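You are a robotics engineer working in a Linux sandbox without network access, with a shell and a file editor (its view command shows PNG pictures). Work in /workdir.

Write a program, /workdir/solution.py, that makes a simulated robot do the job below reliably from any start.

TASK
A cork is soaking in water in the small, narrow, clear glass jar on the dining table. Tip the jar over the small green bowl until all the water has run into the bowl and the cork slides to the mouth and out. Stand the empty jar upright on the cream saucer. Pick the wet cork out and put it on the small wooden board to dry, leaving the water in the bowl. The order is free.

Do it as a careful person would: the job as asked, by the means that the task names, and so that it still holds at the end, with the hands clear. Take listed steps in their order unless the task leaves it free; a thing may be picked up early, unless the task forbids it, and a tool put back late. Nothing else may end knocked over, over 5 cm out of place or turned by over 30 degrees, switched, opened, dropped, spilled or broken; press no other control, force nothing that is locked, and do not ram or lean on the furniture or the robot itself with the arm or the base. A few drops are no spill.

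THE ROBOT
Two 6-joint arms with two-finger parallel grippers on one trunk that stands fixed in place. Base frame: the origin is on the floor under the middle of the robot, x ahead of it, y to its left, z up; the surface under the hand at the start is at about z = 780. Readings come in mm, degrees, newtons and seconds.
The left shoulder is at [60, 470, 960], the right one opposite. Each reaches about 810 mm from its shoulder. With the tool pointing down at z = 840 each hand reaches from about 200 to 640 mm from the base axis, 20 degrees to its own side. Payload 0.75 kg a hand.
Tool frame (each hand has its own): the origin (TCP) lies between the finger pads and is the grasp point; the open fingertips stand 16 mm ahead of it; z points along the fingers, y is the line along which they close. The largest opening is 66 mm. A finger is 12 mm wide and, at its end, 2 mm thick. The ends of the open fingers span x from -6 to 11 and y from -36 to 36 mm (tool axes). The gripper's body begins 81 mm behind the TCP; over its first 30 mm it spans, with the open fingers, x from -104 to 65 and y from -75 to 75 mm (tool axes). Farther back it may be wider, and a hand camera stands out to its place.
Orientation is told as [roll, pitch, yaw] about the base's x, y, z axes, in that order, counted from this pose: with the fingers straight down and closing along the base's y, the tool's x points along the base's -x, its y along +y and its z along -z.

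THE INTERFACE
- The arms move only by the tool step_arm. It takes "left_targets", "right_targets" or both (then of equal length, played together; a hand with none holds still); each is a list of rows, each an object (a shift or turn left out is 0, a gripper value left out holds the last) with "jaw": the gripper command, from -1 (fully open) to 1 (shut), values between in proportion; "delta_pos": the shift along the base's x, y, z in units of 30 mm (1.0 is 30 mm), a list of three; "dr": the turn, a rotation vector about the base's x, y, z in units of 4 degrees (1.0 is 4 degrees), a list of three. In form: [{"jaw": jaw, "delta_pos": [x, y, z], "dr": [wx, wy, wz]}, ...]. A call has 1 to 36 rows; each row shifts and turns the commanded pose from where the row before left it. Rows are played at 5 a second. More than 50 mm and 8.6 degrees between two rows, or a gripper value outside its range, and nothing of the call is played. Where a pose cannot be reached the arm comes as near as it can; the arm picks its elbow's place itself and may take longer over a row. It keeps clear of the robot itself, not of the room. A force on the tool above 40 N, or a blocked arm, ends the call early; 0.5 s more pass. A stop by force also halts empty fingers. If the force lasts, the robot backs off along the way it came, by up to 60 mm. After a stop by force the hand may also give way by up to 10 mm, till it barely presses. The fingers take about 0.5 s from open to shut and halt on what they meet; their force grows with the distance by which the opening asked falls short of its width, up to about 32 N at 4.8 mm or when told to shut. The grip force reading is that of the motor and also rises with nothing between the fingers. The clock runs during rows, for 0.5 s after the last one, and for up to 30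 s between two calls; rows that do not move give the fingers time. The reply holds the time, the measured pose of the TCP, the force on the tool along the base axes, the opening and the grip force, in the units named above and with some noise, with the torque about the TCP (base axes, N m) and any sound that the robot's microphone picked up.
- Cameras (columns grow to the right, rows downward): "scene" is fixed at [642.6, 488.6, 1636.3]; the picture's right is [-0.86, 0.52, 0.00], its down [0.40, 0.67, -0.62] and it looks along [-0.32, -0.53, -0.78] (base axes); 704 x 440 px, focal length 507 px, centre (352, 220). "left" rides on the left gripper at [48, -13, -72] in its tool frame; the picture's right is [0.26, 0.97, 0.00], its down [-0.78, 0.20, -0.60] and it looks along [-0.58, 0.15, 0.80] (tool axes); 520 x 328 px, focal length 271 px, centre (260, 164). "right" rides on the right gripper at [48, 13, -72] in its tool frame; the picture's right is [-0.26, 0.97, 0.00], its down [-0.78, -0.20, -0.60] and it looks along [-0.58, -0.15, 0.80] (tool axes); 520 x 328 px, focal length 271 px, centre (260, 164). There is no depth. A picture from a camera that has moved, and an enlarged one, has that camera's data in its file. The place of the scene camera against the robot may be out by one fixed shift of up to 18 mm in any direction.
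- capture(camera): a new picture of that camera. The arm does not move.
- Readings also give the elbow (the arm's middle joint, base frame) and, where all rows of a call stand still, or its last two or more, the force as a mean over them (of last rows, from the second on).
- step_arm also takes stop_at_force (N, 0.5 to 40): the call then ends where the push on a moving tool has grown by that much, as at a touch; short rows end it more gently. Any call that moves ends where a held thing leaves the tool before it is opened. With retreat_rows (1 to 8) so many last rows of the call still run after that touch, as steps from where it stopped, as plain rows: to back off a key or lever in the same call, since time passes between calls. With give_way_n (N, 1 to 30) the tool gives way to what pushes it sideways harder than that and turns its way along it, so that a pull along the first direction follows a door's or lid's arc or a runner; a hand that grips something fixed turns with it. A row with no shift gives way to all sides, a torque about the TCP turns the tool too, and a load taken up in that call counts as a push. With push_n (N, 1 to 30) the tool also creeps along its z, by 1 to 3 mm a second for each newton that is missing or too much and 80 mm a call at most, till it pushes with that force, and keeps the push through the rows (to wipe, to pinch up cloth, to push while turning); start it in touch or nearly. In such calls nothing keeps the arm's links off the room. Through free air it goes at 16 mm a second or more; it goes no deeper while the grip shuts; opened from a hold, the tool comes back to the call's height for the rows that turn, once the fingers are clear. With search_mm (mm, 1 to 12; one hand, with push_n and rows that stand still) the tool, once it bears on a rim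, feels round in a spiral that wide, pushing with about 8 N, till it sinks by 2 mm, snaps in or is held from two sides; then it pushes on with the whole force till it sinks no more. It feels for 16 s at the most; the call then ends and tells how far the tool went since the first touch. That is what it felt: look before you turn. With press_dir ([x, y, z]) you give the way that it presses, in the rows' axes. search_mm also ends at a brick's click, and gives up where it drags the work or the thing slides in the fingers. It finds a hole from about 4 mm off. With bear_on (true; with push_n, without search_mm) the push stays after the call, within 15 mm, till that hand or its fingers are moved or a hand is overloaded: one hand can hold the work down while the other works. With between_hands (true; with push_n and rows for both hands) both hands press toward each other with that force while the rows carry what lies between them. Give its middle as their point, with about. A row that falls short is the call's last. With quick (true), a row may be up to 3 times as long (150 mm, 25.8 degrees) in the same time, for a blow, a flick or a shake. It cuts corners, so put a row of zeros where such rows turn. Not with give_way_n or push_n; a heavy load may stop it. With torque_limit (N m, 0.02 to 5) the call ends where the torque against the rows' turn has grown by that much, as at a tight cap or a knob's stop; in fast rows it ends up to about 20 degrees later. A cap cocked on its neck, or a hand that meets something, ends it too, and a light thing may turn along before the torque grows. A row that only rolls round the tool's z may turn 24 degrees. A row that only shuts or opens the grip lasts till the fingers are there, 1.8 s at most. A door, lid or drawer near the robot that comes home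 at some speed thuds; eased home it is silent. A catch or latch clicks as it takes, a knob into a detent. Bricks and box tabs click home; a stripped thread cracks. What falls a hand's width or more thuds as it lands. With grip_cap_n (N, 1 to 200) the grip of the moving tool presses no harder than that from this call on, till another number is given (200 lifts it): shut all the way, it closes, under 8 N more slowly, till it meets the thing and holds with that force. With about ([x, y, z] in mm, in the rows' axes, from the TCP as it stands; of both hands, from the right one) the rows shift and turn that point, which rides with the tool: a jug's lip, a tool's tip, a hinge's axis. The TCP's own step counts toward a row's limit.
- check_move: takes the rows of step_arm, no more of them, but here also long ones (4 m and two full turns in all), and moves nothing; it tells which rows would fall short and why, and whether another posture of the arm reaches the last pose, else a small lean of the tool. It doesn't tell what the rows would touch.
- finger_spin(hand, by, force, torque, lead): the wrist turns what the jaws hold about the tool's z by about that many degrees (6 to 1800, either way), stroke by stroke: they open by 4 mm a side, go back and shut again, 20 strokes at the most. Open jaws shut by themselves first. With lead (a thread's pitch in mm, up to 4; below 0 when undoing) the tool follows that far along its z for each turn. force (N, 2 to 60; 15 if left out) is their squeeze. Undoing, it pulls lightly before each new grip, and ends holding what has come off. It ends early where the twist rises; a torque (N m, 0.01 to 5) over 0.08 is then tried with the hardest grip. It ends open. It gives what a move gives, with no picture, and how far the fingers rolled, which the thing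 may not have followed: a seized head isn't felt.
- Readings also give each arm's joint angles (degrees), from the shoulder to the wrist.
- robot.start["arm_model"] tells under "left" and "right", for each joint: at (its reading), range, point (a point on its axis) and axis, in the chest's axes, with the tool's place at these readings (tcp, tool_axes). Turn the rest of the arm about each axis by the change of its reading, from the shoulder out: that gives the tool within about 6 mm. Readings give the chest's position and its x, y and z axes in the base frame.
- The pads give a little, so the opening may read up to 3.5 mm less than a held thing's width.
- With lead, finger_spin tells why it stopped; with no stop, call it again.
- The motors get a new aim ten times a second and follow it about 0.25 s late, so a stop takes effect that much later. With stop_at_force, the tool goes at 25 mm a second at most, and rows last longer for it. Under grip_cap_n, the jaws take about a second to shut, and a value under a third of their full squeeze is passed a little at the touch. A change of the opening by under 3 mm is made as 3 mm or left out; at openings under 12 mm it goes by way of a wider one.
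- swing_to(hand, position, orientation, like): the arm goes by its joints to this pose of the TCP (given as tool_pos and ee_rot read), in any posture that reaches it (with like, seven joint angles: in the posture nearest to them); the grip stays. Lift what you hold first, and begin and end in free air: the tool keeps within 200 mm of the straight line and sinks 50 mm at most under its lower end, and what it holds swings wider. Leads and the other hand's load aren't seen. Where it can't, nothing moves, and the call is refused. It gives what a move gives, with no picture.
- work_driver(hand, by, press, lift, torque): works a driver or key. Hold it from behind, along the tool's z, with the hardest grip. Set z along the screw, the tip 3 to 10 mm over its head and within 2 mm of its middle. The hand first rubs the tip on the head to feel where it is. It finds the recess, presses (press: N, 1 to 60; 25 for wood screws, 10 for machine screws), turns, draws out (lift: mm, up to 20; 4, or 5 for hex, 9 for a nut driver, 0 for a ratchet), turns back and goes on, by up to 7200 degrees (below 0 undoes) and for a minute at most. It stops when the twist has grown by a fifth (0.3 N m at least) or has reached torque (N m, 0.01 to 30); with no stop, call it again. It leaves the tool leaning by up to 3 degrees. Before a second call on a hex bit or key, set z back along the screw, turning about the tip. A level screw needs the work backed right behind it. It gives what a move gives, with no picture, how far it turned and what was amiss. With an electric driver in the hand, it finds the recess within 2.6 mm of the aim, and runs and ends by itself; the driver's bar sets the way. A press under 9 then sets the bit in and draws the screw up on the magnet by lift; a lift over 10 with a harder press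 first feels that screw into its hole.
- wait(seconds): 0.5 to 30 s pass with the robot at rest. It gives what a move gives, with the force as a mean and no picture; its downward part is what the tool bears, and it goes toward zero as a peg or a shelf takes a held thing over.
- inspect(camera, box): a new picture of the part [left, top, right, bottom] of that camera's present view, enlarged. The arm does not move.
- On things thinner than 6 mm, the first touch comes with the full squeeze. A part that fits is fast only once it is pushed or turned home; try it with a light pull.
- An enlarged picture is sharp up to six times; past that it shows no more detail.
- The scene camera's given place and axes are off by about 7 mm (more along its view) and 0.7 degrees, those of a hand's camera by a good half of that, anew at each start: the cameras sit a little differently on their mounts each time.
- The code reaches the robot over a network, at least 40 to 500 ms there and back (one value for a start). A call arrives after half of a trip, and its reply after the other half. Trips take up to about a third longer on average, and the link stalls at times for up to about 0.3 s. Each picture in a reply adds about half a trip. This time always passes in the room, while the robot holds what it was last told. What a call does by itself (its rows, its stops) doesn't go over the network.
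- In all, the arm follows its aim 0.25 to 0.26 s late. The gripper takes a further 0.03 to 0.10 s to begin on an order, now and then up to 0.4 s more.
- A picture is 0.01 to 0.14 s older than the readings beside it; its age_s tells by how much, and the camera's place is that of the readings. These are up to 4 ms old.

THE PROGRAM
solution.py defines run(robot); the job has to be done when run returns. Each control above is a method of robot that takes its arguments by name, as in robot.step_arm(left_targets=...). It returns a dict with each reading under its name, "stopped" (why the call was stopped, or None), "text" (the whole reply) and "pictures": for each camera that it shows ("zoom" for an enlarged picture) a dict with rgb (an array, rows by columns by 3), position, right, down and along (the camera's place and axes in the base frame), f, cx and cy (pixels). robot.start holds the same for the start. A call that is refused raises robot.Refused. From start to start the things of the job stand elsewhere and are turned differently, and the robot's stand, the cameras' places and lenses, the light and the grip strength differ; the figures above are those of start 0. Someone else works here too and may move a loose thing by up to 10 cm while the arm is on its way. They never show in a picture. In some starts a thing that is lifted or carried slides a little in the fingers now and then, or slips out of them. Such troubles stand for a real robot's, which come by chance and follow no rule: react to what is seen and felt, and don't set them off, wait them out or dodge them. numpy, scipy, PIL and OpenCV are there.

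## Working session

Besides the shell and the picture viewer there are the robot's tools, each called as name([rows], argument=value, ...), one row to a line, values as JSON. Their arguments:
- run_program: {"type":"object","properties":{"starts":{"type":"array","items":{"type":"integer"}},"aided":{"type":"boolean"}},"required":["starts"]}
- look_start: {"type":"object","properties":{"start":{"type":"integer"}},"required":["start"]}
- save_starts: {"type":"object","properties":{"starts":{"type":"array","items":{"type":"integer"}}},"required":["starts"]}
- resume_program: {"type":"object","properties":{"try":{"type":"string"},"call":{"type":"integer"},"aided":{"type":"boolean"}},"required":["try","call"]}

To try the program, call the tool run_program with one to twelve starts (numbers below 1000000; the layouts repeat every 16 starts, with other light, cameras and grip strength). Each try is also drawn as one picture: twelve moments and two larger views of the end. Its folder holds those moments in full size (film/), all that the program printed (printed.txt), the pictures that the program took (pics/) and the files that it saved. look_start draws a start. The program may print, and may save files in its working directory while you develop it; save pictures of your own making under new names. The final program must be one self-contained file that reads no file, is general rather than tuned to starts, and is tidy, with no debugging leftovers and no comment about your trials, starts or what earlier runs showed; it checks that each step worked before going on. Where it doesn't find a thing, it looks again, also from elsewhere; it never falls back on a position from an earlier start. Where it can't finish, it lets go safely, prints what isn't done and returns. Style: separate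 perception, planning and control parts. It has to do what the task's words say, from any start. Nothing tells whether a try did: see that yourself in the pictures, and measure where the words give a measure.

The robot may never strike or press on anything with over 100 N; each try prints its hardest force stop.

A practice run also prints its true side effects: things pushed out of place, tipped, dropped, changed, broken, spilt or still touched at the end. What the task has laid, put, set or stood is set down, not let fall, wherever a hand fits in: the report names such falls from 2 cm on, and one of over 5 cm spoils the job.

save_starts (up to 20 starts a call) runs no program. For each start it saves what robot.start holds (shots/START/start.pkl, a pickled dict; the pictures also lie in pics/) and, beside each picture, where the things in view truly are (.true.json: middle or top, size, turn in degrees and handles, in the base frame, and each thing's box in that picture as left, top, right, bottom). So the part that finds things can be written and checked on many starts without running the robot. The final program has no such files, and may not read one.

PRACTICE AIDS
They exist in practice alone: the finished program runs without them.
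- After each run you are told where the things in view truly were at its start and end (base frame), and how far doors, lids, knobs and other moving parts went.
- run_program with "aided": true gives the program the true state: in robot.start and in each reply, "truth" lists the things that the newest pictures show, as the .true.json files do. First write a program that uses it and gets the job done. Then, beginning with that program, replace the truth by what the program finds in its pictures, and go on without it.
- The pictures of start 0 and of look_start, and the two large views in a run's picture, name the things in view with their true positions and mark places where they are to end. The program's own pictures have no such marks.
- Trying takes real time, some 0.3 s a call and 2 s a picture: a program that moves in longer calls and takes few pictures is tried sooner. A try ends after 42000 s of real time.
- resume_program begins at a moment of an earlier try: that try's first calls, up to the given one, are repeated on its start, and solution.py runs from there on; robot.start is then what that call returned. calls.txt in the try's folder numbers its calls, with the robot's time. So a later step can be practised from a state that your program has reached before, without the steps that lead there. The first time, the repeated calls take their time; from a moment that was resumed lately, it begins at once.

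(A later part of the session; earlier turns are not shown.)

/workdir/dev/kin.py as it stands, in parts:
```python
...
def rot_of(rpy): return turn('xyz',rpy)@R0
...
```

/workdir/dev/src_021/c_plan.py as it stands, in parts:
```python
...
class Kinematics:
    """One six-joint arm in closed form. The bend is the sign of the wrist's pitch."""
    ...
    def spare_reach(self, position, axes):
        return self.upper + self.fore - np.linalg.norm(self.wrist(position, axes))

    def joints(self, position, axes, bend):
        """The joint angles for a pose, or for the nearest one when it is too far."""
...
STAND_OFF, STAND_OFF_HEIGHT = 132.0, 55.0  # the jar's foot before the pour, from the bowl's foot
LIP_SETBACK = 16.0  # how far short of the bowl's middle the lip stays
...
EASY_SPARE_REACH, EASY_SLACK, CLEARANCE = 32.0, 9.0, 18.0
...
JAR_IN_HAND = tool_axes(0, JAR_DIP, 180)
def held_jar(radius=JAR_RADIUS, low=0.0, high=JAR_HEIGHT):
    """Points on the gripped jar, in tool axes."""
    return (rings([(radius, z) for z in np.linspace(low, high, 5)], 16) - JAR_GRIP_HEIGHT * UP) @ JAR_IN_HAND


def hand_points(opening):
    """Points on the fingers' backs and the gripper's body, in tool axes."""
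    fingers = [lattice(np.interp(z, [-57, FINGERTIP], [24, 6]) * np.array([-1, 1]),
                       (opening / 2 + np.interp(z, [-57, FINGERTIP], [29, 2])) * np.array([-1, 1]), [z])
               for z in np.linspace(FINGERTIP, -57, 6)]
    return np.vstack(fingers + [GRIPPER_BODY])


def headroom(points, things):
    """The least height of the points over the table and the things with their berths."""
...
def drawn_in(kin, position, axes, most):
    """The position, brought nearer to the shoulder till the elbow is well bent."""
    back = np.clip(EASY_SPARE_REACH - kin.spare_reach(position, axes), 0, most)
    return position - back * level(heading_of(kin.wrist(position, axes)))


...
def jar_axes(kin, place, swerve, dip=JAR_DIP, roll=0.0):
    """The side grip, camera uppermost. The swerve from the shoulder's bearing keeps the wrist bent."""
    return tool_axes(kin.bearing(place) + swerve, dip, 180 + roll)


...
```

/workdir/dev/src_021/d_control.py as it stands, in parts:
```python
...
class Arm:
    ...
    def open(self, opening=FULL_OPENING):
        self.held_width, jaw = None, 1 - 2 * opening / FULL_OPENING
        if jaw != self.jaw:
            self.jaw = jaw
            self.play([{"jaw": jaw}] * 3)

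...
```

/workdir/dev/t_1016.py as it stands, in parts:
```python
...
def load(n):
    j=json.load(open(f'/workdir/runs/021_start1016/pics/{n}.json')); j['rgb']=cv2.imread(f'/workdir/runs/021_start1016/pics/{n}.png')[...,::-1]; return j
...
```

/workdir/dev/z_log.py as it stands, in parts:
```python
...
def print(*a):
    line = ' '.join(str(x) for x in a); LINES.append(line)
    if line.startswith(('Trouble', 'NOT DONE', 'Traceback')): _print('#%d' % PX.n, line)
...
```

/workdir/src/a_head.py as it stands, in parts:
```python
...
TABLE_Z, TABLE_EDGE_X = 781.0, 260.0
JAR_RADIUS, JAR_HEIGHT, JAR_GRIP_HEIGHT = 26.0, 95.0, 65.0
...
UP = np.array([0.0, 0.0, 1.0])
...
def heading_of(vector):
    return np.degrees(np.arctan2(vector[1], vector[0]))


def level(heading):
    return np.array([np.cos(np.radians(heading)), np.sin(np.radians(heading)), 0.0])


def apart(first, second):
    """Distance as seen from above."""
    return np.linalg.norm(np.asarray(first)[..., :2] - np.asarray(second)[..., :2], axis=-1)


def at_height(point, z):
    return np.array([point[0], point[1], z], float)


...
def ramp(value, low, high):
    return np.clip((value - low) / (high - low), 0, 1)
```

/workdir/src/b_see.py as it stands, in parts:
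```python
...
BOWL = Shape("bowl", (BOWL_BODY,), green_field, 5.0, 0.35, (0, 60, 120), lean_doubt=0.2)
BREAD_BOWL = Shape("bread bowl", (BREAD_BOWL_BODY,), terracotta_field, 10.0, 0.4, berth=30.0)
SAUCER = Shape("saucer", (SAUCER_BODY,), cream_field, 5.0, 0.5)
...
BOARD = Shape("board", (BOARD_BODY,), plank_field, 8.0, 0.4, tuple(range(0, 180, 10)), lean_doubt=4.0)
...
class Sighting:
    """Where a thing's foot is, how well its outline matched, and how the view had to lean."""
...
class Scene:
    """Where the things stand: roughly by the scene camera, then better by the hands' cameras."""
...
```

```bash
cd /workdir && sed -n 1,75p runs/028_start1028/log.txt | cut -c1-230
```

```text
      true glass jar [420.0, 70.0, 828.0]
      true bowl [401.0, -67.0, 812.0]
      true saucer [420.0, 230.0, 789.0]
      true wooden board [420.0, -280.0, 791.0]
#0   find bowl 0.32 b0 [409.6 -45.3 781. ] yaw -4 lean [0. 0.] moved [109.6 -45.3  -0. ] 0.57s
#0   find bowl 0.42 b0 [410.5 -56.5 779. ] yaw 3 lean [-0. -0.] moved [110.5 -56.5  -2. ] 0.57s
#0   find bowl 0.85 b0 [390.3 -40.  780.4] yaw 56 lean [ 0. -0.] moved [ 90.3 -40.   -0.6] 0.43s
#0   find saucer 1.00 b0 [433.3 240.6 781. ] yaw -13 lean [0. 0.] moved [133.3 240.6  -0. ] 0.18s
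#0   find board 0.33 b0 [ 550.8 -371.7  781. ] yaw 38 lean [0. 0.] moved [ 250.8 -371.7    0. ] 0.95s
#0   find board 0.36 b0 [747.1 -92.  781.1] yaw 164 lean [1.7 0.4] moved [447.1 -92.    0.1] 0.95s
#0   find board 0.84 b0 [ 417.6 -272.1  782.6] yaw 91 lean [-3.3 -1.3] moved [ 117.6 -272.1    1.6] 0.86s
#0   find bread bowl 0.92 b0 [753.3 -13.8 781. ] yaw 14 lean [0. 0.] moved [343.7  31.4  -0. ] 0.08s
#1 r t=8.4 n=12 [ 412.1 -395.3 1041. ] err [-0.4 -1.  -1.4] dq [-0.6  0.6 -0.4  0.9  0.8 -0.4] way -+---- F [-14.2, -1.9, -5.5] w 65.9
#3 l t=12.8 n=1 [409.6 -45.3 996. ] err [-0.4  1.5 -2.3] dq [-0.   0.   0.2  0.4 -0.3 -0.3] way +++-++ F [1.8, -2.8, 5.4] w 65.9
      true cork [420.  70. 811.] tilt 35 yaw -90.0
#4   find bowl 0.81 b0 [402.4 -76.5 785.2] yaw 130 lean [-0. -0.] moved [ -7.3 -31.2   4.2] 0.15s
#5 l t=15.2 n=5 [ 414.2   66.5 1026. ] err [-0.9 -0.8  2.4] dq [ 0.2 -0.1 -0.3  0.5 -0.5 -0.7] way --+-++ F [8.0, -15.8, 0.4] w 65.9
#6   find jar 0.95 b0 [417.5  59.9 781.5] yaw 3 lean [-0.2  2.8] moved [ 3.3 -6.5  0.5] 0.31s
#7 l t=17.4 n=3 [417.5  59.9 951.5] err [-0.2 -0.6 -0.4] dq [-0.1  0.   0.1 -0.3  0.5  0.5] way -++-++ F [0.1, -3.3, 5.4] w 65.9
#8   find jar 0.93 b0 [413.3  57.4 782.9] yaw 5 lean [-0.8  3.3] moved [-4.2 -2.6  1.4] 0.27s
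#9 l t=19.3 n=2 [413.3  57.4 907.9] err [ 0.6 -0.7 -1.2] dq [ 0.   0.3 -0.1 -0.6 -0.1  0.8] way +++--+ F [1.2, -0.7, 4.6] w 65.9
#10   find jar 0.89 b0 [413.8  57.8 783.3] yaw 1 lean [-0.9  0.8] moved [0.5 0.4 0.4] 0.25s
#11 l t=22.1 n=7 [413.8  57.8 848.3] err [-0.7 -0.1  0.9] dq [ 0.1 -0.2  0.1  0.2  0.  -0.2] way +++--+ F [1.8, -1.5, 4.5] w 65.9
#12 jaw 47.0 33.2 [413.0, 58.1, 849.1]
      true glass jar [419.  70. 855.] tilt 2 yaw -92.0
      true cork [420.  70. 838.] tilt 39 yaw -77.0
#13 l t=24.7 n=2 [413.   58.1 879.1] err [-0.9  0.9 -2. ] dq [ 0.1  0.1  0.3 -0.4 -0.2  0.3] way +--++- F [1.0, -1.3, -10.1] w 47.0
#14   find jar 0.43 b0 [413.2  58.4 823.3] yaw 8 lean [-0.2 -0.1] moved [ 2.5 -0.9 -0.5] 0.08s
#14   find jar 0.40 b0 [413.1  58.9 820.4] yaw 5 lean [0.3 0.1] moved [ 2.4 -0.4  0.6] 0.08s
#14   find jar 0.42 b0 [414.8  59.  815.1] yaw -0 lean [ 0.5 -1.1] moved [ 4.1 -0.2 -0.7] 0.09s
#14   find jar 0.92 b0 [411.1  58.4 810. ] yaw 1 lean [0.5 2.3] moved [ 0.4 -0.8 -1.7] 0.07s
#14   find jar 0.77 b0 [412.7  57.2 808.2] yaw -5 lean [-0.3  0.1] moved [ 2.  -2.1  0.5] 0.08s
#14   find jar 0.45 b0 [413.5  59.  803.6] yaw -6 lean [0.9 0.2] moved [ 2.8 -0.3 -0.1] 0.06s
#14   find jar 0.38 b0 [413.1  58.  800.8] yaw -6 lean [0.1 0.6] moved [ 2.4 -1.2  1. ] 0.06s
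#14   find jar 0.37 b0 [413.1  58.8 796.9] yaw 1 lean [0.6 0.8] moved [ 2.4 -0.4  1.2] 0.06s
#14   find jar 0.38 b0 [412.7  55.3 793.7] yaw -2 lean [-0.3  0.1] moved [ 2.  -4.   1.9] 0.06s
#14   find jar 0.28 b0 [412.7  55.4 787.8] yaw -7 lean [ 0.4 -0.1] moved [ 2.  -3.8  0. ] 0.06s
#14   find jar 0.45 b0 [414.3  59.  782.1] yaw -2 lean [0.7 0.9] moved [ 3.6 -0.3 -1.6] 0.06s
#14   find jar 0.41 b0 [413.9  59.  779.7] yaw 10 lean [0.9 0.8] moved [ 3.2 -0.3 -0. ] 0.06s
#14   find jar 0.40 b0 [414.4  55.3 774.6] yaw -2 lean [ 0.3 -0.5] moved [ 3.7 -4.  -1.2] 0.05s
      true glass jar [405.  63. 878.] tilt 5 yaw -101.0
      true cork [407.  62. 860.] tilt 41 yaw -87.0
#15 l t=27.1 n=3 [397.6  55.5 901. ] err [-0.5 -0.6  0.7] dq [ 0.1 -0.1 -0.   0.2 -0.1 -0.4] way --+-++ F [6.7, -13.9, -8.7] w 47.0
#16   find jar 0.36 b0 [401.9  49.2 848.1] yaw 8 lean [-0.3 -0.9] moved [ 6.2 -5.8  0.1] 0.07s
#16   find jar 0.42 b0 [384.7  58.9 844.5] yaw -4 lean [-0.3 -1. ] moved [-11.    3.9   0.6] 0.07s
#16   find jar 0.21 b0 [396.9  51.8 842.4] yaw -17 lean [-0.3  1.5] moved [ 1.1 -3.2  2.5] 0.08s
#16   find jar 0.35 b0 [393.9  55.5 833.7] yaw -3 lean [-0.7  1.4] moved [-1.8  0.5 -2.3] 0.07s
#16   find jar 0.65 b0 [395.   54.4 832.2] yaw 0 lean [2.4 1.7] moved [-0.8 -0.6  0.3] 0.06s
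#16   find jar 0.42 b0 [398.3  51.2 827.9] yaw -3 lean [-0.1  2.1] moved [ 2.6 -3.8 -0. ] 0.06s
#16   find jar 0.43 b0 [401.8  51.8 822.8] yaw 8 lean [-0.1  0.1] moved [ 6.1 -3.2 -1.1] 0.06s
#16   find jar 0.51 b0 [404.1  50.4 820.1] yaw 2 lean [ 2.1 -0.3] moved [ 8.3 -4.6  0.2] 0.06s
#16   find jar 0.38 b0 [404.3  54.  816.5] yaw -6 lean [1.1 0. ] moved [ 8.5 -1.   0.6] 0.06s
#16   find jar 0.42 b0 [404.7  52.9 815.5] yaw -4 lean [0.3 0.3] moved [ 8.9 -2.1  3.5] 0.06s
#16   find jar 0.23 b0 [401.6  50.  810.1] yaw -10 lean [-0.  -0.5] moved [ 5.9 -5.   2.1] 0.07s
#16   find jar 0.32 b0 [400.8  50.4 805.4] yaw -6 lean [0.8 0.1] moved [ 5.1 -4.6  1.5] 0.06s
#16   find jar 0.30 b0 [400.6  49.2 797.6] yaw -1 lean [0.5 0.2] moved [ 4.9 -5.8 -2.4] 0.06s
#16   find bowl 0.86 b0 [385.8 -75.6 777.4] yaw -28 lean [ 0. -0.] moved [-16.6   0.9  -7.8] 0.11s
   TEXT stopped in row 2 (left hand): the held thing left the tool; the commanded pose is now the measured one ['stopped in row 2 (left hand): the held thing left the tool; the commanded pose is now the measured one']
      true glass jar [409.  48. 828.] tilt 0 yaw -109.0
      true cork [409.  48. 811.] tilt 38 yaw -144.0
#18 jaw 0.0 24.9 [384.3, 56.2, 904.4]
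#18 l t=31.6 n=1 [383.8  56.4 901. ] err [ 0.5 -0.2  3.4] dq [-0.1 -0.4 -0.  -0.   0.1  0.4] way +-+--+ F [0.8, -1.8, 0.2] w 0.0
Trouble: the left hand lost its hold.
#19 jaw 65.7 0.1 [384.3, 56.4, 904.2]
#20 l t=34.8 n=3 [384.3  56.4 951. ] err [ 1.9 -2.6 14.4] dq [ 0.  -1.1 -0.6 -0.4 -0.1  0.7] way +--++- F [1.2, -2.9, -7.3] w 65.7
#21 l t=35.8 n=1 [386.2  53.8 976. ] err [-1.  -0.9 -0.5] dq [-0.   0.   0.   0.2  0.4 -0.2] way +--+-- F [-0.6, -1.6, -6.7] w 65.7
#22 l t=37.3 n=2 [ 384.3   56.2 1026. ] err [1.9 0.3 0.1] dq [-0.3  0.   0.1 -0.2  0.6  0. ] way +--+-- F [1.4, 0.5, -8.9] w 65.7
#23   find jar 0.87 b0 [407.9  37.8 785.9] yaw -2 lean [-0.3  1.6] moved [ 23.6 -18.4   4.9] 0.22s
#24 l t=39.3 n=3 [407.9  37.8 955.9] err [-0.2  0.8 -0.7] dq [ 0.1  0.1 -0.1  0.5 -0.6 -0.5] way -+--++ F [-7.6, 11.9, 2.4] w 65.7
#25   find jar 0.86 b0 [404.1  37.1 785.7] yaw 1 lean [-0.5  1.5] moved [-3.8 -0.6 -0.2] 0.21s
#26 l t=40.8 n=2 [404.1  37.1 910.7] err [1.2 1.3 1.4] dq [-0.1 -0.2 -0.   0.4 -0.3 -0.2] way +++-++ F [1.3, -3.1, 4.5] w 65.7
#27   find jar 0.83 b0 [402.4  36.8 784.3] yaw -3 lean [-0.7  0.6] moved [-1.7 -0.4 -1.4] 0.25s
#28 l t=42.2 n=1 [402.4  36.8 909.1] err [-0.8 -0.1 -0.8] dq [ 0.1  0.   0.2 -0.9  0.   0.6] way +++-++ F [1.6, -2.7, 2.4] w 65.7
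#29 l t=44.3 n=7 [402.4  36.8 849.3] err [-1.6  0.5 -0.2] dq [ 0.1 -0.2  0.3  0.  -0.   0.2] way +++--+ F [1.5, -2.7, 5.5] w 65.7
#30 jaw 48.9 32.2 [400.7, 37.4, 849.0]
```

```bash
cd /workdir && sed -n 20,110p runs/028_start1020/log.txt | cut -c1-260
```

```text
#10   find jar 0.74 b0 [471.1  22.1 778.6] yaw -6 lean [ 2.1 -0.4] moved [-0.  -0.7  2.7] 0.29s
#11 l t=22.0 n=1 [471.1  22.1 898.2] err [-1.2 -0.6 -1.3] dq [ 0.1  0.1 -0.   0.7  0.1 -0.6] way -+---+ F [-9.0, 12.2, 3.4] w 66.1
#12 l t=24.1 n=6 [471.1  22.1 843.6] err [3.4 0.2 0.8] dq [-0.2  0.2 -0.5 -0.  -0.2 -0.2] way -++--+ F [-0.4, -3.1, 4.7] w 66.1
      true glass jar [469.  17. 829.] tilt 1 yaw -91.0
      true cork [469.  17. 812.] tilt 38 yaw -76.0
#13 jaw 46.8 31.8 [475.2, 22.1, 844.9]
      true glass jar [470.  22. 848.] tilt 1 yaw -90.0
      true cork [471.  22. 831.] tilt 37 yaw -75.0
#14 l t=26.9 n=2 [475.2  22.1 874.9] err [  1.6   4.1 -10.7] dq [-0.3  1.   0.3 -1.4 -0.1  1.4] way ---++- F [0.9, -1.7, -9.9] w 46.8
#15   find jar 0.47 b0 [472.2  21.8 811.4] yaw -16 lean [-0.8 -0.9] moved [-5.2 -1.9 -0.2] 0.08s
#15   find jar 0.86 b0 [473.3  24.8 804.8] yaw -1 lean [ 1.8 -1.3] moved [-4.   1.1 -2.9] 0.07s
#15   find jar 0.54 b0 [473.   23.5 802.4] yaw 7 lean [ 0.2 -0.9] moved [-4.4 -0.3 -1.2] 0.05s
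#15   find jar 0.58 b0 [473.3  23.9 800.8] yaw -3 lean [ 0.7 -0.7] moved [-4.1  0.2  1.2] 0.07s
#15   find jar 0.50 b0 [472.5  21.5 796.9] yaw 0 lean [ 0. -1.] moved [-4.9 -2.2  1.3] 0.07s
#15   find jar 0.47 b0 [473.   24.8 791.5] yaw -21 lean [ 1.8 -0.8] moved [-4.4  1.1 -0.1] 0.12s
#15   find jar 0.45 b0 [472.9  24.9 787.2] yaw 7 lean [ 2.2 -1.1] moved [-4.5  1.2 -0.4] 0.07s
#15   find jar 0.52 b0 [473.7  25.1 782.8] yaw 0 lean [ 2.2 -1.1] moved [-3.7  1.4 -0.8] 0.08s
#15   find jar 0.51 b0 [472.2  21.6 779.9] yaw -1 lean [ 0.1 -0.3] moved [-5.2 -2.2  0.3] 0.08s
#15   find jar 0.59 b0 [473.5  25.1 775.4] yaw -3 lean [ 2.2 -0.8] moved [-3.9  1.4 -0.2] 0.07s
#15   find jar 0.59 b0 [473.5  25.  775. ] yaw 2 lean [ 2.1 -0.8] moved [-3.9  1.3  3.4] 0.08s
#15   find jar 0.54 b0 [473.3  25.2 768.9] yaw 3 lean [ 2.2 -0.5] moved [-4.1  1.4  1.3] 0.08s
#15   find jar 0.57 b0 [472.6  25.  763. ] yaw -0 lean [2.1 0. ] moved [-4.8  1.2 -0.6] 0.08s
      true glass jar [471.  22. 859.] tilt 1 yaw -90.0
      true cork [471.  22. 842.] tilt 37 yaw -75.0
#16 l t=29.2 n=1 [476.8  26.2 874.9] err [ 0.2 -0.2  0.1] dq [ 0.   0.  -0.2  0.6 -0.1 -0.6] way ---++- F [0.1, -0.5, -10.5] w 46.8
      true glass jar [486.  -1. 889.] tilt 1 yaw -96.0
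      true cork [486.  -1. 872.] tilt 37 yaw -81.0
#17 l t=30.9 n=3 [494.4   2.8 901. ] err [-2.  -0.8  5.5] dq [ 0.2 -0.7  0.3 -0.2 -0.1 -0.1] way -+-++- F [-10.3, 11.8, 2.5] w 46.8
#18   find jar 0.48 b0 [492.3   0.9 855.7] yaw 17 lean [-0.3 -0.7] moved [-0.7  1.   1.4] 0.07s
#18   find jar 0.44 b0 [488.1  -0.9 848.1] yaw -1 lean [ 0.3 -1.1] moved [-5.  -0.9 -2.2] 0.05s
#18   find jar 0.54 b0 [488.6   0.2 844. ] yaw 17 lean [ 0.9 -1.1] moved [-4.4  0.3 -2.3] 0.07s
#18   find jar 0.61 b0 [489.2   1.4 841.2] yaw -1 lean [ 2.  -0.7] moved [-3.8  1.5 -1.2] 0.06s
#18   find jar 0.54 b0 [492.2   0.1 838.4] yaw 3 lean [ 0.  -0.1] moved [-0.8  0.2  0.1] 0.07s
#18   find jar 0.60 b0 [487.9  -1.8 834. ] yaw -5 lean [-0.2 -0.5] moved [-5.2 -1.7 -0.3] 0.06s
#18   find jar 0.57 b0 [487.7  -1.9 829.9] yaw -2 lean [-0.2 -0.2] moved [-5.3 -1.9 -0.5] 0.06s
#18   find jar 0.60 b0 [491.3  -2.8 824.8] yaw -2 lean [-0.2 -0.4] moved [-1.7 -2.8 -1.5] 0.07s
#18   find jar 0.65 b0 [487.6  -1.8 823.2] yaw -5 lean [0. 0.] moved [-5.4 -1.7  0.9] 0.05s
#18   find jar 0.68 b0 [492.3   2.  819.5] yaw -13 lean [ 2.  -0.4] moved [-0.7  2.1  1.1] 0.05s
#18   find jar 0.63 b0 [491.7  -1.6 813.4] yaw 6 lean [-0.4  0.2] moved [-1.4 -1.6 -0.9] 0.05s
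#18   find jar 0.59 b0 [491.4  -2.8 808.9] yaw 3 lean [-0.3 -0.8] moved [-1.6 -2.8 -1.4] 0.06s
#18   find jar 0.56 b0 [491.5  -2.7 808.5] yaw -2 lean [-0.6 -0.9] moved [-1.6 -2.6  2.2] 0.05s
#18   find bowl 0.60 b0 [ 520.8 -141.6  783.3] yaw 14 lean [0. 0.] moved [ 10.4 -13.4   0.2] 0.12s
      true glass jar [511. -12. 884.] tilt 1 yaw -101.0
      true cork [511. -12. 867.] tilt 37 yaw -85.0
#19 l t=33.6 n=2 [516.2  -9.7 901. ] err [1.9 0.8 1.1] dq [-0.1  0.  -0.2 -0.9 -0.2  0.8] way -+-++- F [-10.0, 12.5, 4.5] w 46.8
      true glass jar [ 569. -117.  894.] tilt 86 yaw -175.0
      true cork [ 579. -115.  886.] tilt 93 yaw 98.0
#20 jaw 46.8 31.9 [559.0, -118.8, 897.4]
      true glass jar [ 529. -152.  927.] tilt 139 yaw 29.0
      true cork [ 482. -115.  807.] tilt 133 yaw 54.0
#21 jaw 46.8 31.3 [528.7, -140.7, 915.1]
#22 l t=50.8 n=66 [ 528.2 -140.1  925.4] err [  0.4  -0.6 -10.8] dq [-0.2  0.9 -0.6  1.   1.  -0.5] way +++--- F [4.2, -4.6, 0.5] w 46.8
   TEXT stopped in row 3 (left hand): the force on the tool passed its limit at 40 N (the readings are from after the stop); the commanded pose is now the measured one ['stopped in row 3 (left hand): the force on the tool passed its limit at 40 N (the readings
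      true glass jar [ 528. -149.  917.] tilt 138 yaw 30.0
#23 jaw 46.8 31.4 [527.4, -137.3, 904.8]
#24 jaw 46.8 31.6 [527.4, -137.2, 904.4]
      true glass jar [ 571. -114.  949.] tilt 82 yaw -146.0
#25 jaw 46.8 32.0 [561.5, -119.6, 953.1]
   TEXT None ['left hand out of reach, approached as far as the arm can: row 5 (row 5: joint 2 at its end (1 is at the shoulder); short by 3.0 mm and 1.0 degrees)']
      true glass jar [ 570. -110.  943.] tilt 77 yaw -146.0
#26 jaw 46.8 31.4 [560.7, -115.8, 950.0]
   TEXT stopped in row 4 (left hand): the force on the tool passed its limit at 40 N (the readings are from after the stop); the commanded pose is now the measured one ['stopped in row 4 (left hand): the force on the tool passed its limit at 40 N (the readings
      true glass jar [ 566. -103.  886.] tilt 75 yaw -161.0
      true bowl [ 510. -123.  811.] tilt 0 yaw 66.0
      true cork [ 479. -118.  807.] tilt 132 yaw 59.0
      true glass jar [ 566. -103.  888.] tilt 75 yaw -161.0
      true cork [ 481. -115.  806.] tilt 131 yaw 59.0
#28 jaw 46.5 31.3 [556.8, -108.7, 893.3]
   TEXT stopped in row 22 (left hand): the force on the tool passed its limit at 40 N (the readings are from after the stop); the commanded pose is now the measured one ['stopped in row 22 (left hand): the force on the tool passed its limit at 40 N (the readin
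      true glass jar [ 569. -102.  940.] tilt 68 yaw -137.0
#29 jaw 46.5 31.4 [560.3, -107.4, 948.7]
#30 jaw 46.5 31.5 [560.4, -107.2, 947.8]
#30 l t=73.3 n=36 [516.2  -9.7 907. ] err [ 44.2 -97.5  40.8] dq [   3.3   24.7  -52.3   22.5  -20.8 -104.1] way --+-++ F [6.6, -10.8, 1.2] w 46.5
Trouble: the left arm is blocked.
   TEXT stopped in row 3 (left hand): the force on the tool passed its limit at 40 N (the readings are from after the stop); the commanded pose is now the measured one ['stopped in row 3 (left hand): the force on the tool passed its limit at 40 N (the readings
      true glass jar [ 567. -100.  954.] tilt 67 yaw -136.0
#31 jaw 46.5 31.7 [558.5, -104.7, 962.3]
#32 jaw 46.5 31.3 [558.6, -104.7, 962.1]
   TEXT stopped in row 8 (left hand): the force on the tool passed its limit at 40 N (the readings are from after the stop); the commanded pose is now the measured one ['stopped in row 8 (left hand): the force on the tool passed its limit at 40 N (the readings
      true glass jar [568. -98. 946.] tilt 67 yaw -136.0
#33 jaw 46.5 31.5 [559.4, -103.5, 954.2]
#34 jaw 46.5 31.7 [559.5, -103.5, 954.2]
   TEXT stopped in row 6 (left hand): the force on the tool passed its limit at 40 N (the readings are from after the stop); the commanded pose is now the measured one ['stopped in row 6 (left hand): the force on the tool passed its limit at 40 N (the readings
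      true glass jar [568. -98. 950.] tilt 68 yaw -134.0
#35 jaw 46.5 31.7 [559.9, -102.9, 957.9]
#36 jaw 46.5 31.4 [560.2, -102.9, 958.4]
#36 l t=83.5 n=29 [465.3 170.1 896. ] err [  94.9 -273.    62.4] dq [   7.    43.1  -89.3   79.9   -7.9 -174.4] way --+-++ F [-14.4, 22.9, -1.5] w 46.5
Trouble: the left arm is blocked.
   TEXT stopped in row 3 (left hand): the force on the tool passed its limit at 40 N (the readings are from after the stop); the commanded pose is now the measured one ['stopped in row 3 (left hand): the force on the tool passed its limit at 40 N (the readings
      true glass jar [567. -96. 959.] tilt 67 yaw -134.0
#37 jaw 46.5 31.7 [559.1, -100.8, 966.9]
```

```bash
cd /workdir/dev && cat > an_reach.py <<'EOF'
from replay import *
for d in sorted(os.listdir('../runs')):
    n=int(d.split('start')[1])
    if n%16 not in (8,9,11,12,15) or int(d[:3])<15 or not os.path.exists(f'../runs/{d}/log.pkl'): continue
    LOG=pickle.load(open(f'../runs/{d}/log.pkl','rb')); kin=Kinematics(LOG[0][1],'left'); out=[]; stops=0
    for x in LOG:
        if x[0]=='call' and x[2]=='step_arm' and 'left_targets' in x[3]:
            r=x[4]; p=np.array(r['left_tool_pos']); A=gt.rot_of(r['left_ee_rot']); sp=kin.spare_reach(p,A); stops+=bool(r['stopped'])
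            if sp<34 and len(out)<6: out.append('#%d sp%.0f q3=%.0f F%.0f%s'%(x[1],sp,r['left_joint angles'][3],np.linalg.norm(r['left_wrist_force']),'!'*bool(r['stopped'])))
    print(d,n%16,'stops',stops,*out,sep=' | ')
print(kin.upper,kin.fore,kin.hand,kin.crank,kin.limits,kin.shoulder)
EOF
python an_reach.py; sed -n 110,150p ../runs/028_start1020/log.txt | cut -c1-200 | grep -v TEXT
```

```text
015_start201 | 9 | stops | 0 | #3 sp31 q3=48 F21
015_start207 | 15 | stops | 0 | #3 sp31 q3=48 F19
015_start408 | 8 | stops | 0 | #3 sp30 q3=48 F7 | #17 sp11 q3=33 F37 | #18 sp33 q3=49 F4 | #19 sp26 q3=45 F35
015_start409 | 9 | stops | 0 | #16 sp32 q3=49 F7 | #17 sp33 q3=49 F12
015_start411 | 11 | stops | 0
016_start424 | 8 | stops | 0 | #3 sp31 q3=48 F16 | #17 sp30 q3=47 F6 | #18 sp33 q3=49 F4
016_start425 | 9 | stops | 1
016_start427 | 11 | stops | 0
016_start428 | 12 | stops | 0 | #3 sp31 q3=48 F10 | #17 sp30 q3=48 F28
017_start431 | 15 | stops | 0 | #3 sp30 q3=48 F25
018_start440 | 8 | stops | 0 | #3 sp31 q3=48 F28 | #40 sp26 q3=45 F10 | #41 sp32 q3=49 F6
018_start441 | 9 | stops | 0 | #3 sp30 q3=48 F9 | #19 sp32 q3=49 F6
018_start443 | 11 | stops | 0
018_start444 | 12 | stops | 2 | #3 sp32 q3=49 F34 | #19 sp10 q3=32 F10 | #20 sp17 q3=38 F4 | #21 sp17 q3=38 F5 | #22 sp10 q3=32 F29! | #23 sp10 q3=32 F6
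018_start447 | 15 | stops | 0 | #3 sp33 q3=49 F25
020_start456 | 8 | stops | 0 | #3 sp31 q3=48 F8 | #22 sp25 q3=45 F3 | #23 sp33 q3=49 F5
020_start457 | 9 | stops | 0 | #19 sp31 q3=48 F11
020_start459 | 11 | stops | 0
020_start460 | 12 | stops | 0 | #3 sp32 q3=49 F33 | #20 sp23 q3=43 F25 | #21 sp33 q3=49 F4
020_start472 | 8 | stops | 0 | #3 sp30 q3=47 F27 | #18 sp22 q3=42 F5 | #19 sp32 q3=48 F5
020_start473 | 9 | stops | 0 | #19 sp31 q3=48 F5
020_start475 | 11 | stops | 0 | #3 sp34 q3=49 F6
020_start476 | 12 | stops | 0 | #3 sp29 q3=47 F29 | #19 sp19 q3=40 F28 | #20 sp32 q3=49 F4
028_start1020 | 12 | stops | 15 | #3 sp31 q3=48 F25 | #20 sp9 q3=31 F29 | #21 sp26 q3=45 F8 | #22 sp26 q3=45 F6 | #23 sp28 q3=46 F9! | #24 sp28 q3=46 F5
305.8111508758306 300.0271987670451 199.81206169798656 11.222871818653427 [[-175.  175.]
 [-104.   70.]
 [   2.  178.]
 [-175.  175.]
 [-105.  126.]
 [-175.  175.]] [ 59.9 470.1 959.9]
#37 jaw 46.5 31.7 [559.1, -100.8, 966.9]
#38 jaw 46.5 31.1 [559.2, -100.8, 966.4]
      true glass jar [567. -94. 955.] tilt 67 yaw -134.0
#39 jaw 46.5 31.8 [558.7, -99.4, 962.8]
#40 jaw 46.5 31.3 [558.8, -99.4, 963.2]
      true glass jar [567. -96. 958.] tilt 67 yaw -134.0
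#41 jaw 46.5 31.1 [558.4, -100.6, 966.5]
      true glass jar [567. -96. 963.] tilt 67 yaw -133.0
#42 jaw 46.5 31.6 [558.9, -101.0, 971.4]
#42 l t=93.8 n=29 [465.3 170.1 896. ] err [  93.6 -271.1   75.4] dq [   7.    41.5  -88.5   79.9   -8.4 -173.8] way --+-++ F [-15.8, 23.7, -3.6] w 46.5
Trouble: the left arm is blocked.
      true glass jar [567. -92. 980.] tilt 67 yaw -130.0
#43 jaw 46.5 31.3 [559.3, -97.2, 987.9]
#44 jaw 46.5 31.6 [559.3, -97.6, 988.5]
      true glass jar [564. -94. 970.] tilt 67 yaw -132.0
#45 jaw 46.5 31.4 [555.6, -99.4, 978.5]
#46 jaw 46.5 31.5 [555.7, -99.4, 978.4]
      true glass jar [565. -94. 976.] tilt 67 yaw -131.0
#47 jaw 46.5 31.8 [557.0, -98.7, 984.2]
#48 jaw 46.5 31.5 [557.0, -98.8, 984.6]
#48 l t=105.0 n=29 [465.3 170.1 896. ] err [  91.7 -268.9   88.6] dq [   7.2   39.8  -87.5   79.1   -8.9 -172.5] way --+-++ F [-11.5, 16.8, -3.6] w 46.5
Trouble: the left arm is blocked.
      true glass jar [565. -90. 993.] tilt 67 yaw -128.0
#49 jaw 46.5 32.0 [556.9, -94.6, 1001.3]
#50 jaw 46.5 31.8 [557.2, -94.8, 1002.4]
      true glass jar [563. -89. 986.] tilt 66 yaw -130.0
#51 jaw 46.5 31.5 [554.9, -94.1, 993.9]
#52 jaw 46.5 31.5 [554.9, -94.0, 994.5]
#53 jaw 46.5 31.4 [554.9, -93.2, 992.8]
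#54 jaw 46.5 31.8 [555.0, -93.2, 993.3]
#54 l t=115.7 n=29 [465.3 170.1 896. ] err [  89.7 -263.3   97.3] dq [   7.2   37.1  -83.8   77.    -8.1 -169.3] way --+-++ F [-14.8, 22.2, -4.1] w 46.5
Trouble: the left arm is blocked.
      true glass jar [462. 163. 910.] tilt 2 yaw -78.0
```

```bash
cd /workdir/dev && cat > an_far.py <<'EOF'
from replay import *
def last_bowl(d):
    LOG=pickle.load(open(f'../runs/{d}/log.pkl','rb')); st=LOG[0][1]; T={t['name']:at_height(t['centre'],781) for t in st['truth']}; b=None
    for x in LOG:
        if x[0]=='find' and x[2]=='BOWL' and x[3] is None: b=x[5][0]
        if x[0]=='move' and x[2]=='left' and abs(x[4][5]-x[3][5])>100: break
    return st,T,b
def pose(kin,scene,swerve,roll,dips,most):
    bowl=scene[BOWL]; dip=np.interp(roll,*dips)
    axes = jar_axes(kin, bowl.place, swerve, dip, roll)
    jar_up = axes @ JAR_IN_HAND[2]
    tilt = np.arccos(min(1.0, jar_up[2]))
    flow = level(heading_of(jar_axes(kin, bowl.place, swerve, dip, max(roll, 60)) @ JAR_IN_HAND[2]))
    lip = (JAR_HEIGHT - JAR_GRIP_HEIGHT) * jar_up + JAR_RADIUS * (flow * np.cos(tilt) - UP * np.sin(tilt))
    beside = bowl.place - STAND_OFF * level(heading_of(axes[:, 2]) - 50)
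    over = drawn_in(kin, bowl.place - LIP_SETBACK * flow - lip + 90 * UP, axes, most)
    position = at_height(beside + (over - beside) * ramp(np.degrees(tilt), 10, 68), TABLE_Z + JAR_GRIP_HEIGHT + STAND_OFF_HEIGHT)
    points = np.vstack([hand_points(2 * JAR_RADIUS), held_jar()]) @ axes.T + position
    position=position + max(0.0, CLEARANCE + 4 - headroom(points, scene)) * UP
    return position,axes,np.degrees(tilt),position+lip-bowl.place
if __name__=='__main__':
  np.set_printoptions(precision=0)
  for d in ('028_start1020','018_start444','015_start408'):
    st,T,b=last_bowl(d); kin=Kinematics(st,'left'); print(d,'bowl seen',b,'true',T['bowl'],apart(b,kin.shoulder))
    sc=Scene.__new__(Scene); sc.things={sh:Sighting(sh,sh.bodies[0],p) for sh,p in ((BOWL,b),(SAUCER,T['saucer']),(BOARD,T['wooden board']),(BREAD_BOWL,T['saucer']+[334,-254,0]+b-T['bowl']))}
    rolls=np.arange(40,176,15)
    for sw in (12,20,30):
      for dips,most in ((([60,175],[35,6]),12),(([60,175],[35,6]),30),(([20,80,175],[35,18,6]),15),(([20,80,175],[35,10,6]),15)):
        P=[pose(kin,sc,sw,r,dips,most) for r in rolls]
        print(' sw',sw,dips[1],most,'\n    tilt',np.array([p[2] for p in P]),'spare',np.array([kin.spare_reach(*p[:2]) for p in P]),'\n    lipz',np.array([p[3][2] for p in P]),'off',np.array([np.linalg.norm(p[3][:2]) for p in P]),'q5',np.array([kin.joints(*p[:2],-1)[4] for p in P]))
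EOF
python an_far.py
```

```text
028_start1020 bowl seen [ 521. -142.  783.] true [ 514. -120.  781.] 765.9550324676997
 sw 12 [35, 6] 12 
    tilt [ 33.  44.  57.  70.  84.  97. 109. 121. 131. 139.] spare [63. 41. 22.  6.  9. 13. 17. 22. 26. 30.] 
    lipz [129. 131. 121. 106.  95.  88.  90.  97. 102. 102.] off [76. 56. 35. 17. 16. 15. 13. 12. 10.  7.] q5 [-16. -22. -24. -27. -20. -16. -13. -14. -16. -20.]
 sw 12 [35, 6] 30 
    tilt [ 33.  44.  57.  70.  84.  97. 109. 121. 131. 139.] spare [69. 53. 37. 24. 27. 31. 32. 32. 32. 32.] 
    lipz [129. 126. 121. 106.  95.  88.  90.  97. 102. 102.] off [83. 66. 47. 29. 28. 26. 22. 16. 11.  6.] q5 [-15. -19. -20. -19. -15. -12. -12. -14. -17. -21.]
 sw 12 [35, 18, 6] 15 
    tilt [ 34.  48.  62.  76.  89. 102. 114. 124. 133. 139.] spare [70. 52. 31. 23. 24. 26. 27. 29. 31. 32.] 
    lipz [136. 130. 115. 107.  99.  95.  96. 102. 104. 102.] off [76. 52. 27. 17. 17. 16. 15. 13. 10.  6.] q5 [-10. -10. -11. -11. -11. -13. -14. -16. -18. -21.]
 sw 12 [35, 10, 6] 15 
    tilt [ 35.  50.  66.  80.  93. 105. 116. 126. 134. 139.] spare [72. 53. 30. 29. 30. 30. 31. 32. 32. 32.] 
    lipz [139. 128. 115. 119. 119. 101. 100. 105. 106. 102.] off [75. 49. 21. 17. 17. 16. 15. 13. 10.  6.] q5 [ -8.  -9. -11. -14. -15. -17. -18. -18. -20. -21.]
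 sw 20 [35, 6] 12 
    tilt [ 33.  44.  57.  70.  84.  97. 109. 121. 131. 139.] spare [67. 45. 24.  6.  8. 11. 13. 16. 19. 21.] 
    lipz [129. 131. 121. 106.  95.  88.  90.  97. 102. 102.] off [77. 57. 36. 18. 17. 17. 15. 14. 12.  9.] q5 [-22. -26. -28. -31. -27. -24. -23. -24. -25. -27.]
 sw 20 [35, 6] 30 
    tilt [ 33.  44.  57.  70.  84.  97. 109. 121. 131. 139.] spare [74. 56. 39. 24. 26. 29. 31. 32. 32. 32.] 
    lipz [129. 121. 119. 106.  95.  88.  90.  97. 102. 102.] off [83. 67. 49. 32. 30. 29. 27. 24. 19. 13.] q5 [-21. -23. -25. -25. -23. -22. -22. -24. -26. -29.]
 sw 20 [35, 18, 6] 15 
    tilt [ 34.  48.  62.  76.  89. 102. 114. 124. 133. 139.] spare [74. 54. 32. 22. 23. 22. 23. 23. 24. 24.] 
    lipz [134. 130. 115. 108.  99.  95.  96. 102. 104. 102.] off [77. 53. 29. 20. 19. 18. 17. 15. 13.  9.] q5 [-18. -19. -20. -21. -21. -22. -23. -25. -26. -28.]
 sw 20 [35, 10, 6] 15 
    tilt [ 35.  50.  66.  80.  93. 105. 116. 126. 134. 139.] spare [76. 55. 30. 27. 27. 27. 26. 25. 25. 24.] 
    lipz [137. 128. 115. 119. 119. 100. 100. 105. 106. 102.] off [76. 50. 23. 19. 19. 19. 17. 16. 13.  9.] q5 [-18. -19. -21. -23. -23. -25. -25. -26. -27. -28.]
 sw 30 [35, 6] 12 
    tilt [ 33.  44.  57.  70.  84.  97. 109. 121. 131. 139.] spare [63. 41. 21.  2.  2.  2.  3.  3.  4.  4.] 
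    lipz [129. 131. 121. 106.  95.  88.  90.  97. 102. 102.] off [77. 57. 37. 21. 20. 19. 18. 16. 14. 11.] q5 [-33. -36. -38. -43. -40. -38. -37. -37. -37. -38.]
 sw 30 [35, 6] 30 
    tilt [ 33.  44.  57.  70.  84.  97. 109. 121. 131. 139.] spare [70. 53. 36. 20. 20. 20. 21. 21. 22. 22.] 
    lipz [129. 121. 112. 103.  95.  88.  90.  97.  99. 100.] off [84. 68. 51. 35. 34. 32. 31. 29. 26. 22.] q5 [-32. -34. -35. -36. -34. -34. -34. -36. -37. -39.]
 sw 30 [35, 18, 6] 15 
    tilt [ 34.  48.  62.  76.  89. 102. 114. 124. 133. 139.] spare [70. 49. 26. 16. 15. 13. 11. 10.  8.  7.] 
    lipz [132. 129. 115. 109. 100.  95.  96. 102. 104. 102.] off [77. 54. 30. 22. 22. 21. 20. 18. 16. 12.] q5 [-31. -32. -33. -33. -34. -35. -35. -36. -37. -38.]
 sw 30 [35, 10, 6] 15 
    tilt [ 35.  50.  66.  80.  93. 105. 116. 126. 134. 139.] spare [71. 49. 23. 20. 19. 16. 14. 11.  9.  7.] 
    lipz [135. 128. 115. 119. 119. 100. 100. 105. 106. 102.] off [76. 50. 25. 22. 22. 21. 20. 18. 16. 12.] q5 [-31. -32. -33. -34. -35. -36. -36. -37. -38. -38.]
018_start444 bowl seen [ 521. -137.  786.] true [ 514. -120.  781.] 762.5252123779121
 sw 12 [35, 6] 12 
    tilt [ 33.  44.  57.  70.  84.  97. 109. 121. 131. 139.] spare [66. 44. 25.  9. 12. 16. 21. 25. 30. 32.] 
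    lipz [128. 131. 121. 106.  93.  88.  90.  97. 102. 102.] off [76. 56. 35. 17. 16. 15. 13. 12. 10.  7.] q5 [-16. -21. -23. -25. -19. -15. -13. -14. -17. -21.]
 sw 12 [35, 6] 30 
    tilt [ 33.  44.  57.  70.  84.  97. 109. 121. 131. 139.] spare [73. 56. 40. 27. 30. 32. 32. 32. 32. 32.] 
    lipz [127. 126. 121. 106.  93.  88.  90.  97. 102. 102.] off [83. 66. 47. 29. 28. 24. 19. 14. 10.  7.] q5 [-14. -18. -19. -18. -14. -12. -12. -14. -17. -21.]
 sw 12 [35, 18, 6] 15 
    tilt [ 34.  48.  62.  76.  89. 102. 114. 124. 133. 139.] spare [73. 55. 34. 26. 28. 29. 31. 32. 32. 32.] 
    lipz [136. 130. 115. 107.  99.  95.  96. 102. 104. 102.] off [76. 52. 27. 17. 17. 16. 15. 13. 10.  7.] q5 [-10. -10. -10. -11. -11. -13. -15. -16. -18. -21.]
 sw 12 [35, 10, 6] 15 
    tilt [ 35.  50.  66.  80.  93. 105. 116. 126. 134. 139.] spare [76. 57. 33. 32. 33. 32. 32. 32. 32. 32.] 
    lipz [139. 128. 115. 119. 119. 104. 100. 105. 106. 102.] off [75. 49. 21. 17. 17. 16. 14. 12. 10.  7.] q5 [ -8.  -9. -12. -14. -15. -17. -18. -18. -19. -21.]
 sw 20 [35, 6] 12 
    tilt [ 33.  44.  57.  70.  84.  97. 109. 121. 131. 139.] spare [70. 48. 27.  9. 12. 14. 17. 19. 22. 24.] 
    lipz [127. 131. 121. 106.  93.  88.  90.  97. 102. 102.] off [77. 57. 36. 18. 17. 17. 15. 14. 12.  9.] q5 [-21. -26. -28. -30. -26. -24. -23. -23. -25. -28.]
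 sw 20 [35, 6] 30 
    tilt [ 33.  44.  57.  70.  84.  97. 109. 121. 131. 139.] spare [77. 60. 42. 27. 30. 32. 32. 32. 32. 32.] 
    lipz [127. 119. 119. 106.  93.  88.  90.  97. 102. 102.] off [83. 67. 49. 32. 30. 29. 25. 21. 16. 11.] q5 [-20. -23. -25. -25. -22. -21. -22. -24. -26. -29.]
 sw 20 [35, 18, 6] 15 
    tilt [ 34.  48.  62.  76.  89. 102. 114. 124. 133. 139.] spare [77. 58. 35. 26. 26. 26. 26. 27. 27. 27.] 
    lipz [134. 130. 115. 108.  98.  95.  96. 102. 104. 102.] off [77. 53. 29. 20. 19. 18. 17. 15. 13.  9.] q5 [-18. -19. -20. -21. -21. -22. -23. -25. -26. -28.]
 sw 20 [35, 10, 6] 15 
    tilt [ 35.  50.  66.  80.  93. 105. 116. 126. 134. 139.] spare [79. 58. 33. 31. 31. 30. 29. 29. 28. 27.] 
    lipz [137. 128. 115. 119. 119. 100. 100. 105. 106. 102.] off [76. 50. 23. 19. 19. 19. 17. 16. 13.  9.] q5 [-18. -19. -21. -23. -24. -25. -26. -26. -27. -28.]
 sw 30 [35, 6] 12 
    tilt [ 33.  44.  57.  70.  84.  97. 109. 121. 131. 139.] spare [67. 45. 24.  5.  5.  6.  6.  7.  7.  8.] 
    lipz [127. 131. 121. 106.  93.  88.  90.  97. 102. 102.] off [77. 57. 37. 21. 20. 19. 18. 16. 14. 11.] q5 [-32. -36. -38. -41. -38. -37. -36. -37. -37. -38.]
 sw 30 [35, 6] 30 
    tilt [ 33.  44.  57.  70.  84.  97. 109. 121. 131. 139.] spare [74. 57. 39. 23. 23. 24. 24. 25. 25. 26.] 
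    lipz [127. 119. 112. 101.  93.  87.  90.  97.  99. 100.] off [84. 68. 51. 35. 34. 32. 31. 29. 26. 22.] q5 [-32. -33. -34. -35. -34. -34. -34. -36. -37. -39.]
 sw 30 [35, 18, 6] 15 
    tilt [ 34.  48.  62.  76.  89. 102. 114. 124. 133. 139.] spare [73. 53. 30. 19. 18. 16. 15. 13. 12. 11.] 
    lipz [132. 129. 115. 109.  99.  95.  96. 102. 104. 102.] off [77. 54. 30. 22. 22. 21. 20. 18. 16. 12.] q5 [-31. -32. -32. -33. -34. -34. -35. -36. -37. -38.]
 sw 30 [35, 10, 6] 15 
    tilt [ 35.  50.  66.  80.  93. 105. 116. 126. 134. 139.] spare [74. 53. 27. 23. 22. 20. 17. 15. 13. 11.] 
    lipz [135. 128. 115. 119. 119. 100. 100. 105. 106. 102.] off [76. 50. 25. 22. 22. 21. 20. 18. 16. 12.] q5 [-31. -32. -33. -34. -35. -36. -36. -37. -38. -38.]
015_start408 bowl seen [ 554. -113.  779.] true [555. -90. 781.] 764.1785446426759
 sw 12 [35, 6] 12 
    tilt [ 33.  44.  57.  70.  84.  97. 109. 121. 131. 139.] spare [64. 40. 17.  1.  7. 13. 19. 23. 28. 31.] 
    lipz [134. 160. 177. 165. 143. 121. 101. 100. 104. 105.] off [76. 56. 35. 17. 16. 15. 13. 12. 10.  7.] q5 [-16. -24. -31. -35. -25. -17. -13. -14. -17. -21.]
 sw 12 [35, 6] 30 
    tilt [ 33.  44.  57.  70.  84.  97. 109. 121. 131. 139.] spare [71. 54. 33. 19. 25. 31. 32. 32. 32. 33.] 
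    lipz [134. 129. 163. 163. 143. 121. 101. 100. 104. 105.] off [83. 66. 47. 29. 28. 26. 20. 15. 10.  6.] q5 [-14. -18. -24. -25. -18. -13. -12. -14. -17. -21.]
 sw 12 [35, 18, 6] 15 
    tilt [ 34.  48.  62.  76.  89. 102. 114. 124. 133. 139.] spare [72. 50. 28. 23. 25. 27. 29. 31. 32. 33.] 
    lipz [139. 174. 176. 155. 134. 113.  99. 104. 107. 105.] off [76. 52. 27. 17. 17. 16. 15. 13. 10.  6.] q5 [ -9. -13. -14. -13. -12. -12. -15. -17. -19. -21.]
 sw 12 [35, 10, 6] 15 
    tilt [ 35.  50.  66.  80.  93. 105. 116. 126. 134. 139.] spare [74. 52. 29. 30. 31. 32. 32. 33. 33. 33.] 
    lipz [141. 173. 172. 148. 127. 108. 103. 107. 108. 105.] off [75. 49. 21. 17. 17. 16. 15. 13. 10.  6.] q5 [ -8.  -9. -11. -13. -15. -17. -18. -19. -20. -21.]
 sw 20 [35, 6] 12 
    tilt [ 33.  44.  57.  70.  84.  97. 109. 121. 131. 139.] spare [68. 47. 20.  2.  7. 11. 15. 18. 20. 22.] 
    lipz [134. 133. 169. 165. 143. 121. 101. 100. 104. 105.] off [77. 57. 36. 18. 17. 17. 15. 14. 12.  9.] q5 [-21. -26. -33. -38. -31. -26. -23. -23. -25. -28.]
 sw 20 [35, 6] 30 
    tilt [ 33.  44.  57.  70.  84.  97. 109. 121. 131. 139.] spare [75. 58. 38. 21. 25. 29. 32. 32. 32. 33.] 
    lipz [134. 126. 144. 157. 143. 121. 101. 100. 104. 105.] off [83. 67. 49. 32. 30. 29. 27. 22. 17. 12.] q5 [-21. -23. -27. -29. -25. -22. -22. -24. -26. -29.]
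 sw 20 [35, 18, 6] 15 
    tilt [ 34.  48.  62.  76.  89. 102. 114. 124. 133. 139.] spare [76. 55. 29. 22. 23. 24. 24. 25. 25. 25.] 
    lipz [137. 145. 172. 155. 134. 113.  99. 104. 107. 105.] off [77. 53. 29. 20. 19. 18. 17. 15. 13.  9.] q5 [-18. -19. -22. -22. -21. -22. -23. -25. -26. -28.]
 sw 20 [35, 10, 6] 15 
    tilt [ 35.  50.  66.  80.  93. 105. 116. 126. 134. 139.] spare [78. 54. 29. 29. 29. 28. 28. 27. 26. 25.] 
    lipz [140. 165. 170. 148. 127. 108. 103. 107. 108. 105.] off [76. 50. 23. 19. 19. 19. 17. 16. 13.  9.] q5 [-18. -19. -21. -22. -23. -25. -26. -26. -27. -28.]
 sw 30 [35, 6] 12 
    tilt [ 33.  44.  57.  70.  84.  97. 109. 121. 131. 139.] spare [65. 44. 22. -2.  0.  3.  4.  5.  6.  6.] 
    lipz [134. 133. 129. 163. 143. 121. 101. 100. 104. 105.] off [77. 57. 37. 21. 20. 19. 18. 16. 14. 11.] q5 [-32. -35. -38. -49. -44. -39. -37. -37. -37. -38.]
 sw 30 [35, 6] 30 
    tilt [ 33.  44.  57.  70.  84.  97. 109. 121. 131. 139.] spare [72. 55. 38. 17. 19. 21. 22. 23. 24. 24.] 
    lipz [134. 126. 117. 149. 137. 121. 101. 100. 102. 102.] off [84. 68. 51. 35. 34. 32. 31. 29. 26. 22.] q5 [-32. -33. -34. -39. -36. -35. -34. -36. -37. -39.]
 sw 30 [35, 18, 6] 15 
    tilt [ 34.  48.  62.  76.  89. 102. 114. 124. 133. 139.] spare [71. 51. 25. 15. 15. 15. 13. 11. 10.  9.] 
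    lipz [134. 131. 162. 155. 134. 113.  99. 104. 107. 105.] off [77. 54. 30. 22. 22. 21. 20. 18. 16. 12.] q5 [-31. -32. -34. -35. -34. -35. -35. -36. -37. -38.]
 sw 30 [35, 10, 6] 15 
    tilt [ 35.  50.  66.  80.  93. 105. 116. 126. 134. 139.] spare [73. 51. 23. 21. 20. 18. 16. 13. 11.  9.] 
    lipz [138. 130. 165. 147. 127. 108. 103. 107. 108. 105.] off [76. 50. 25. 22. 22. 21. 20. 18. 16. 12.] q5 [-31. -32. -33. -34. -35. -36. -36. -37. -38. -38.]
```

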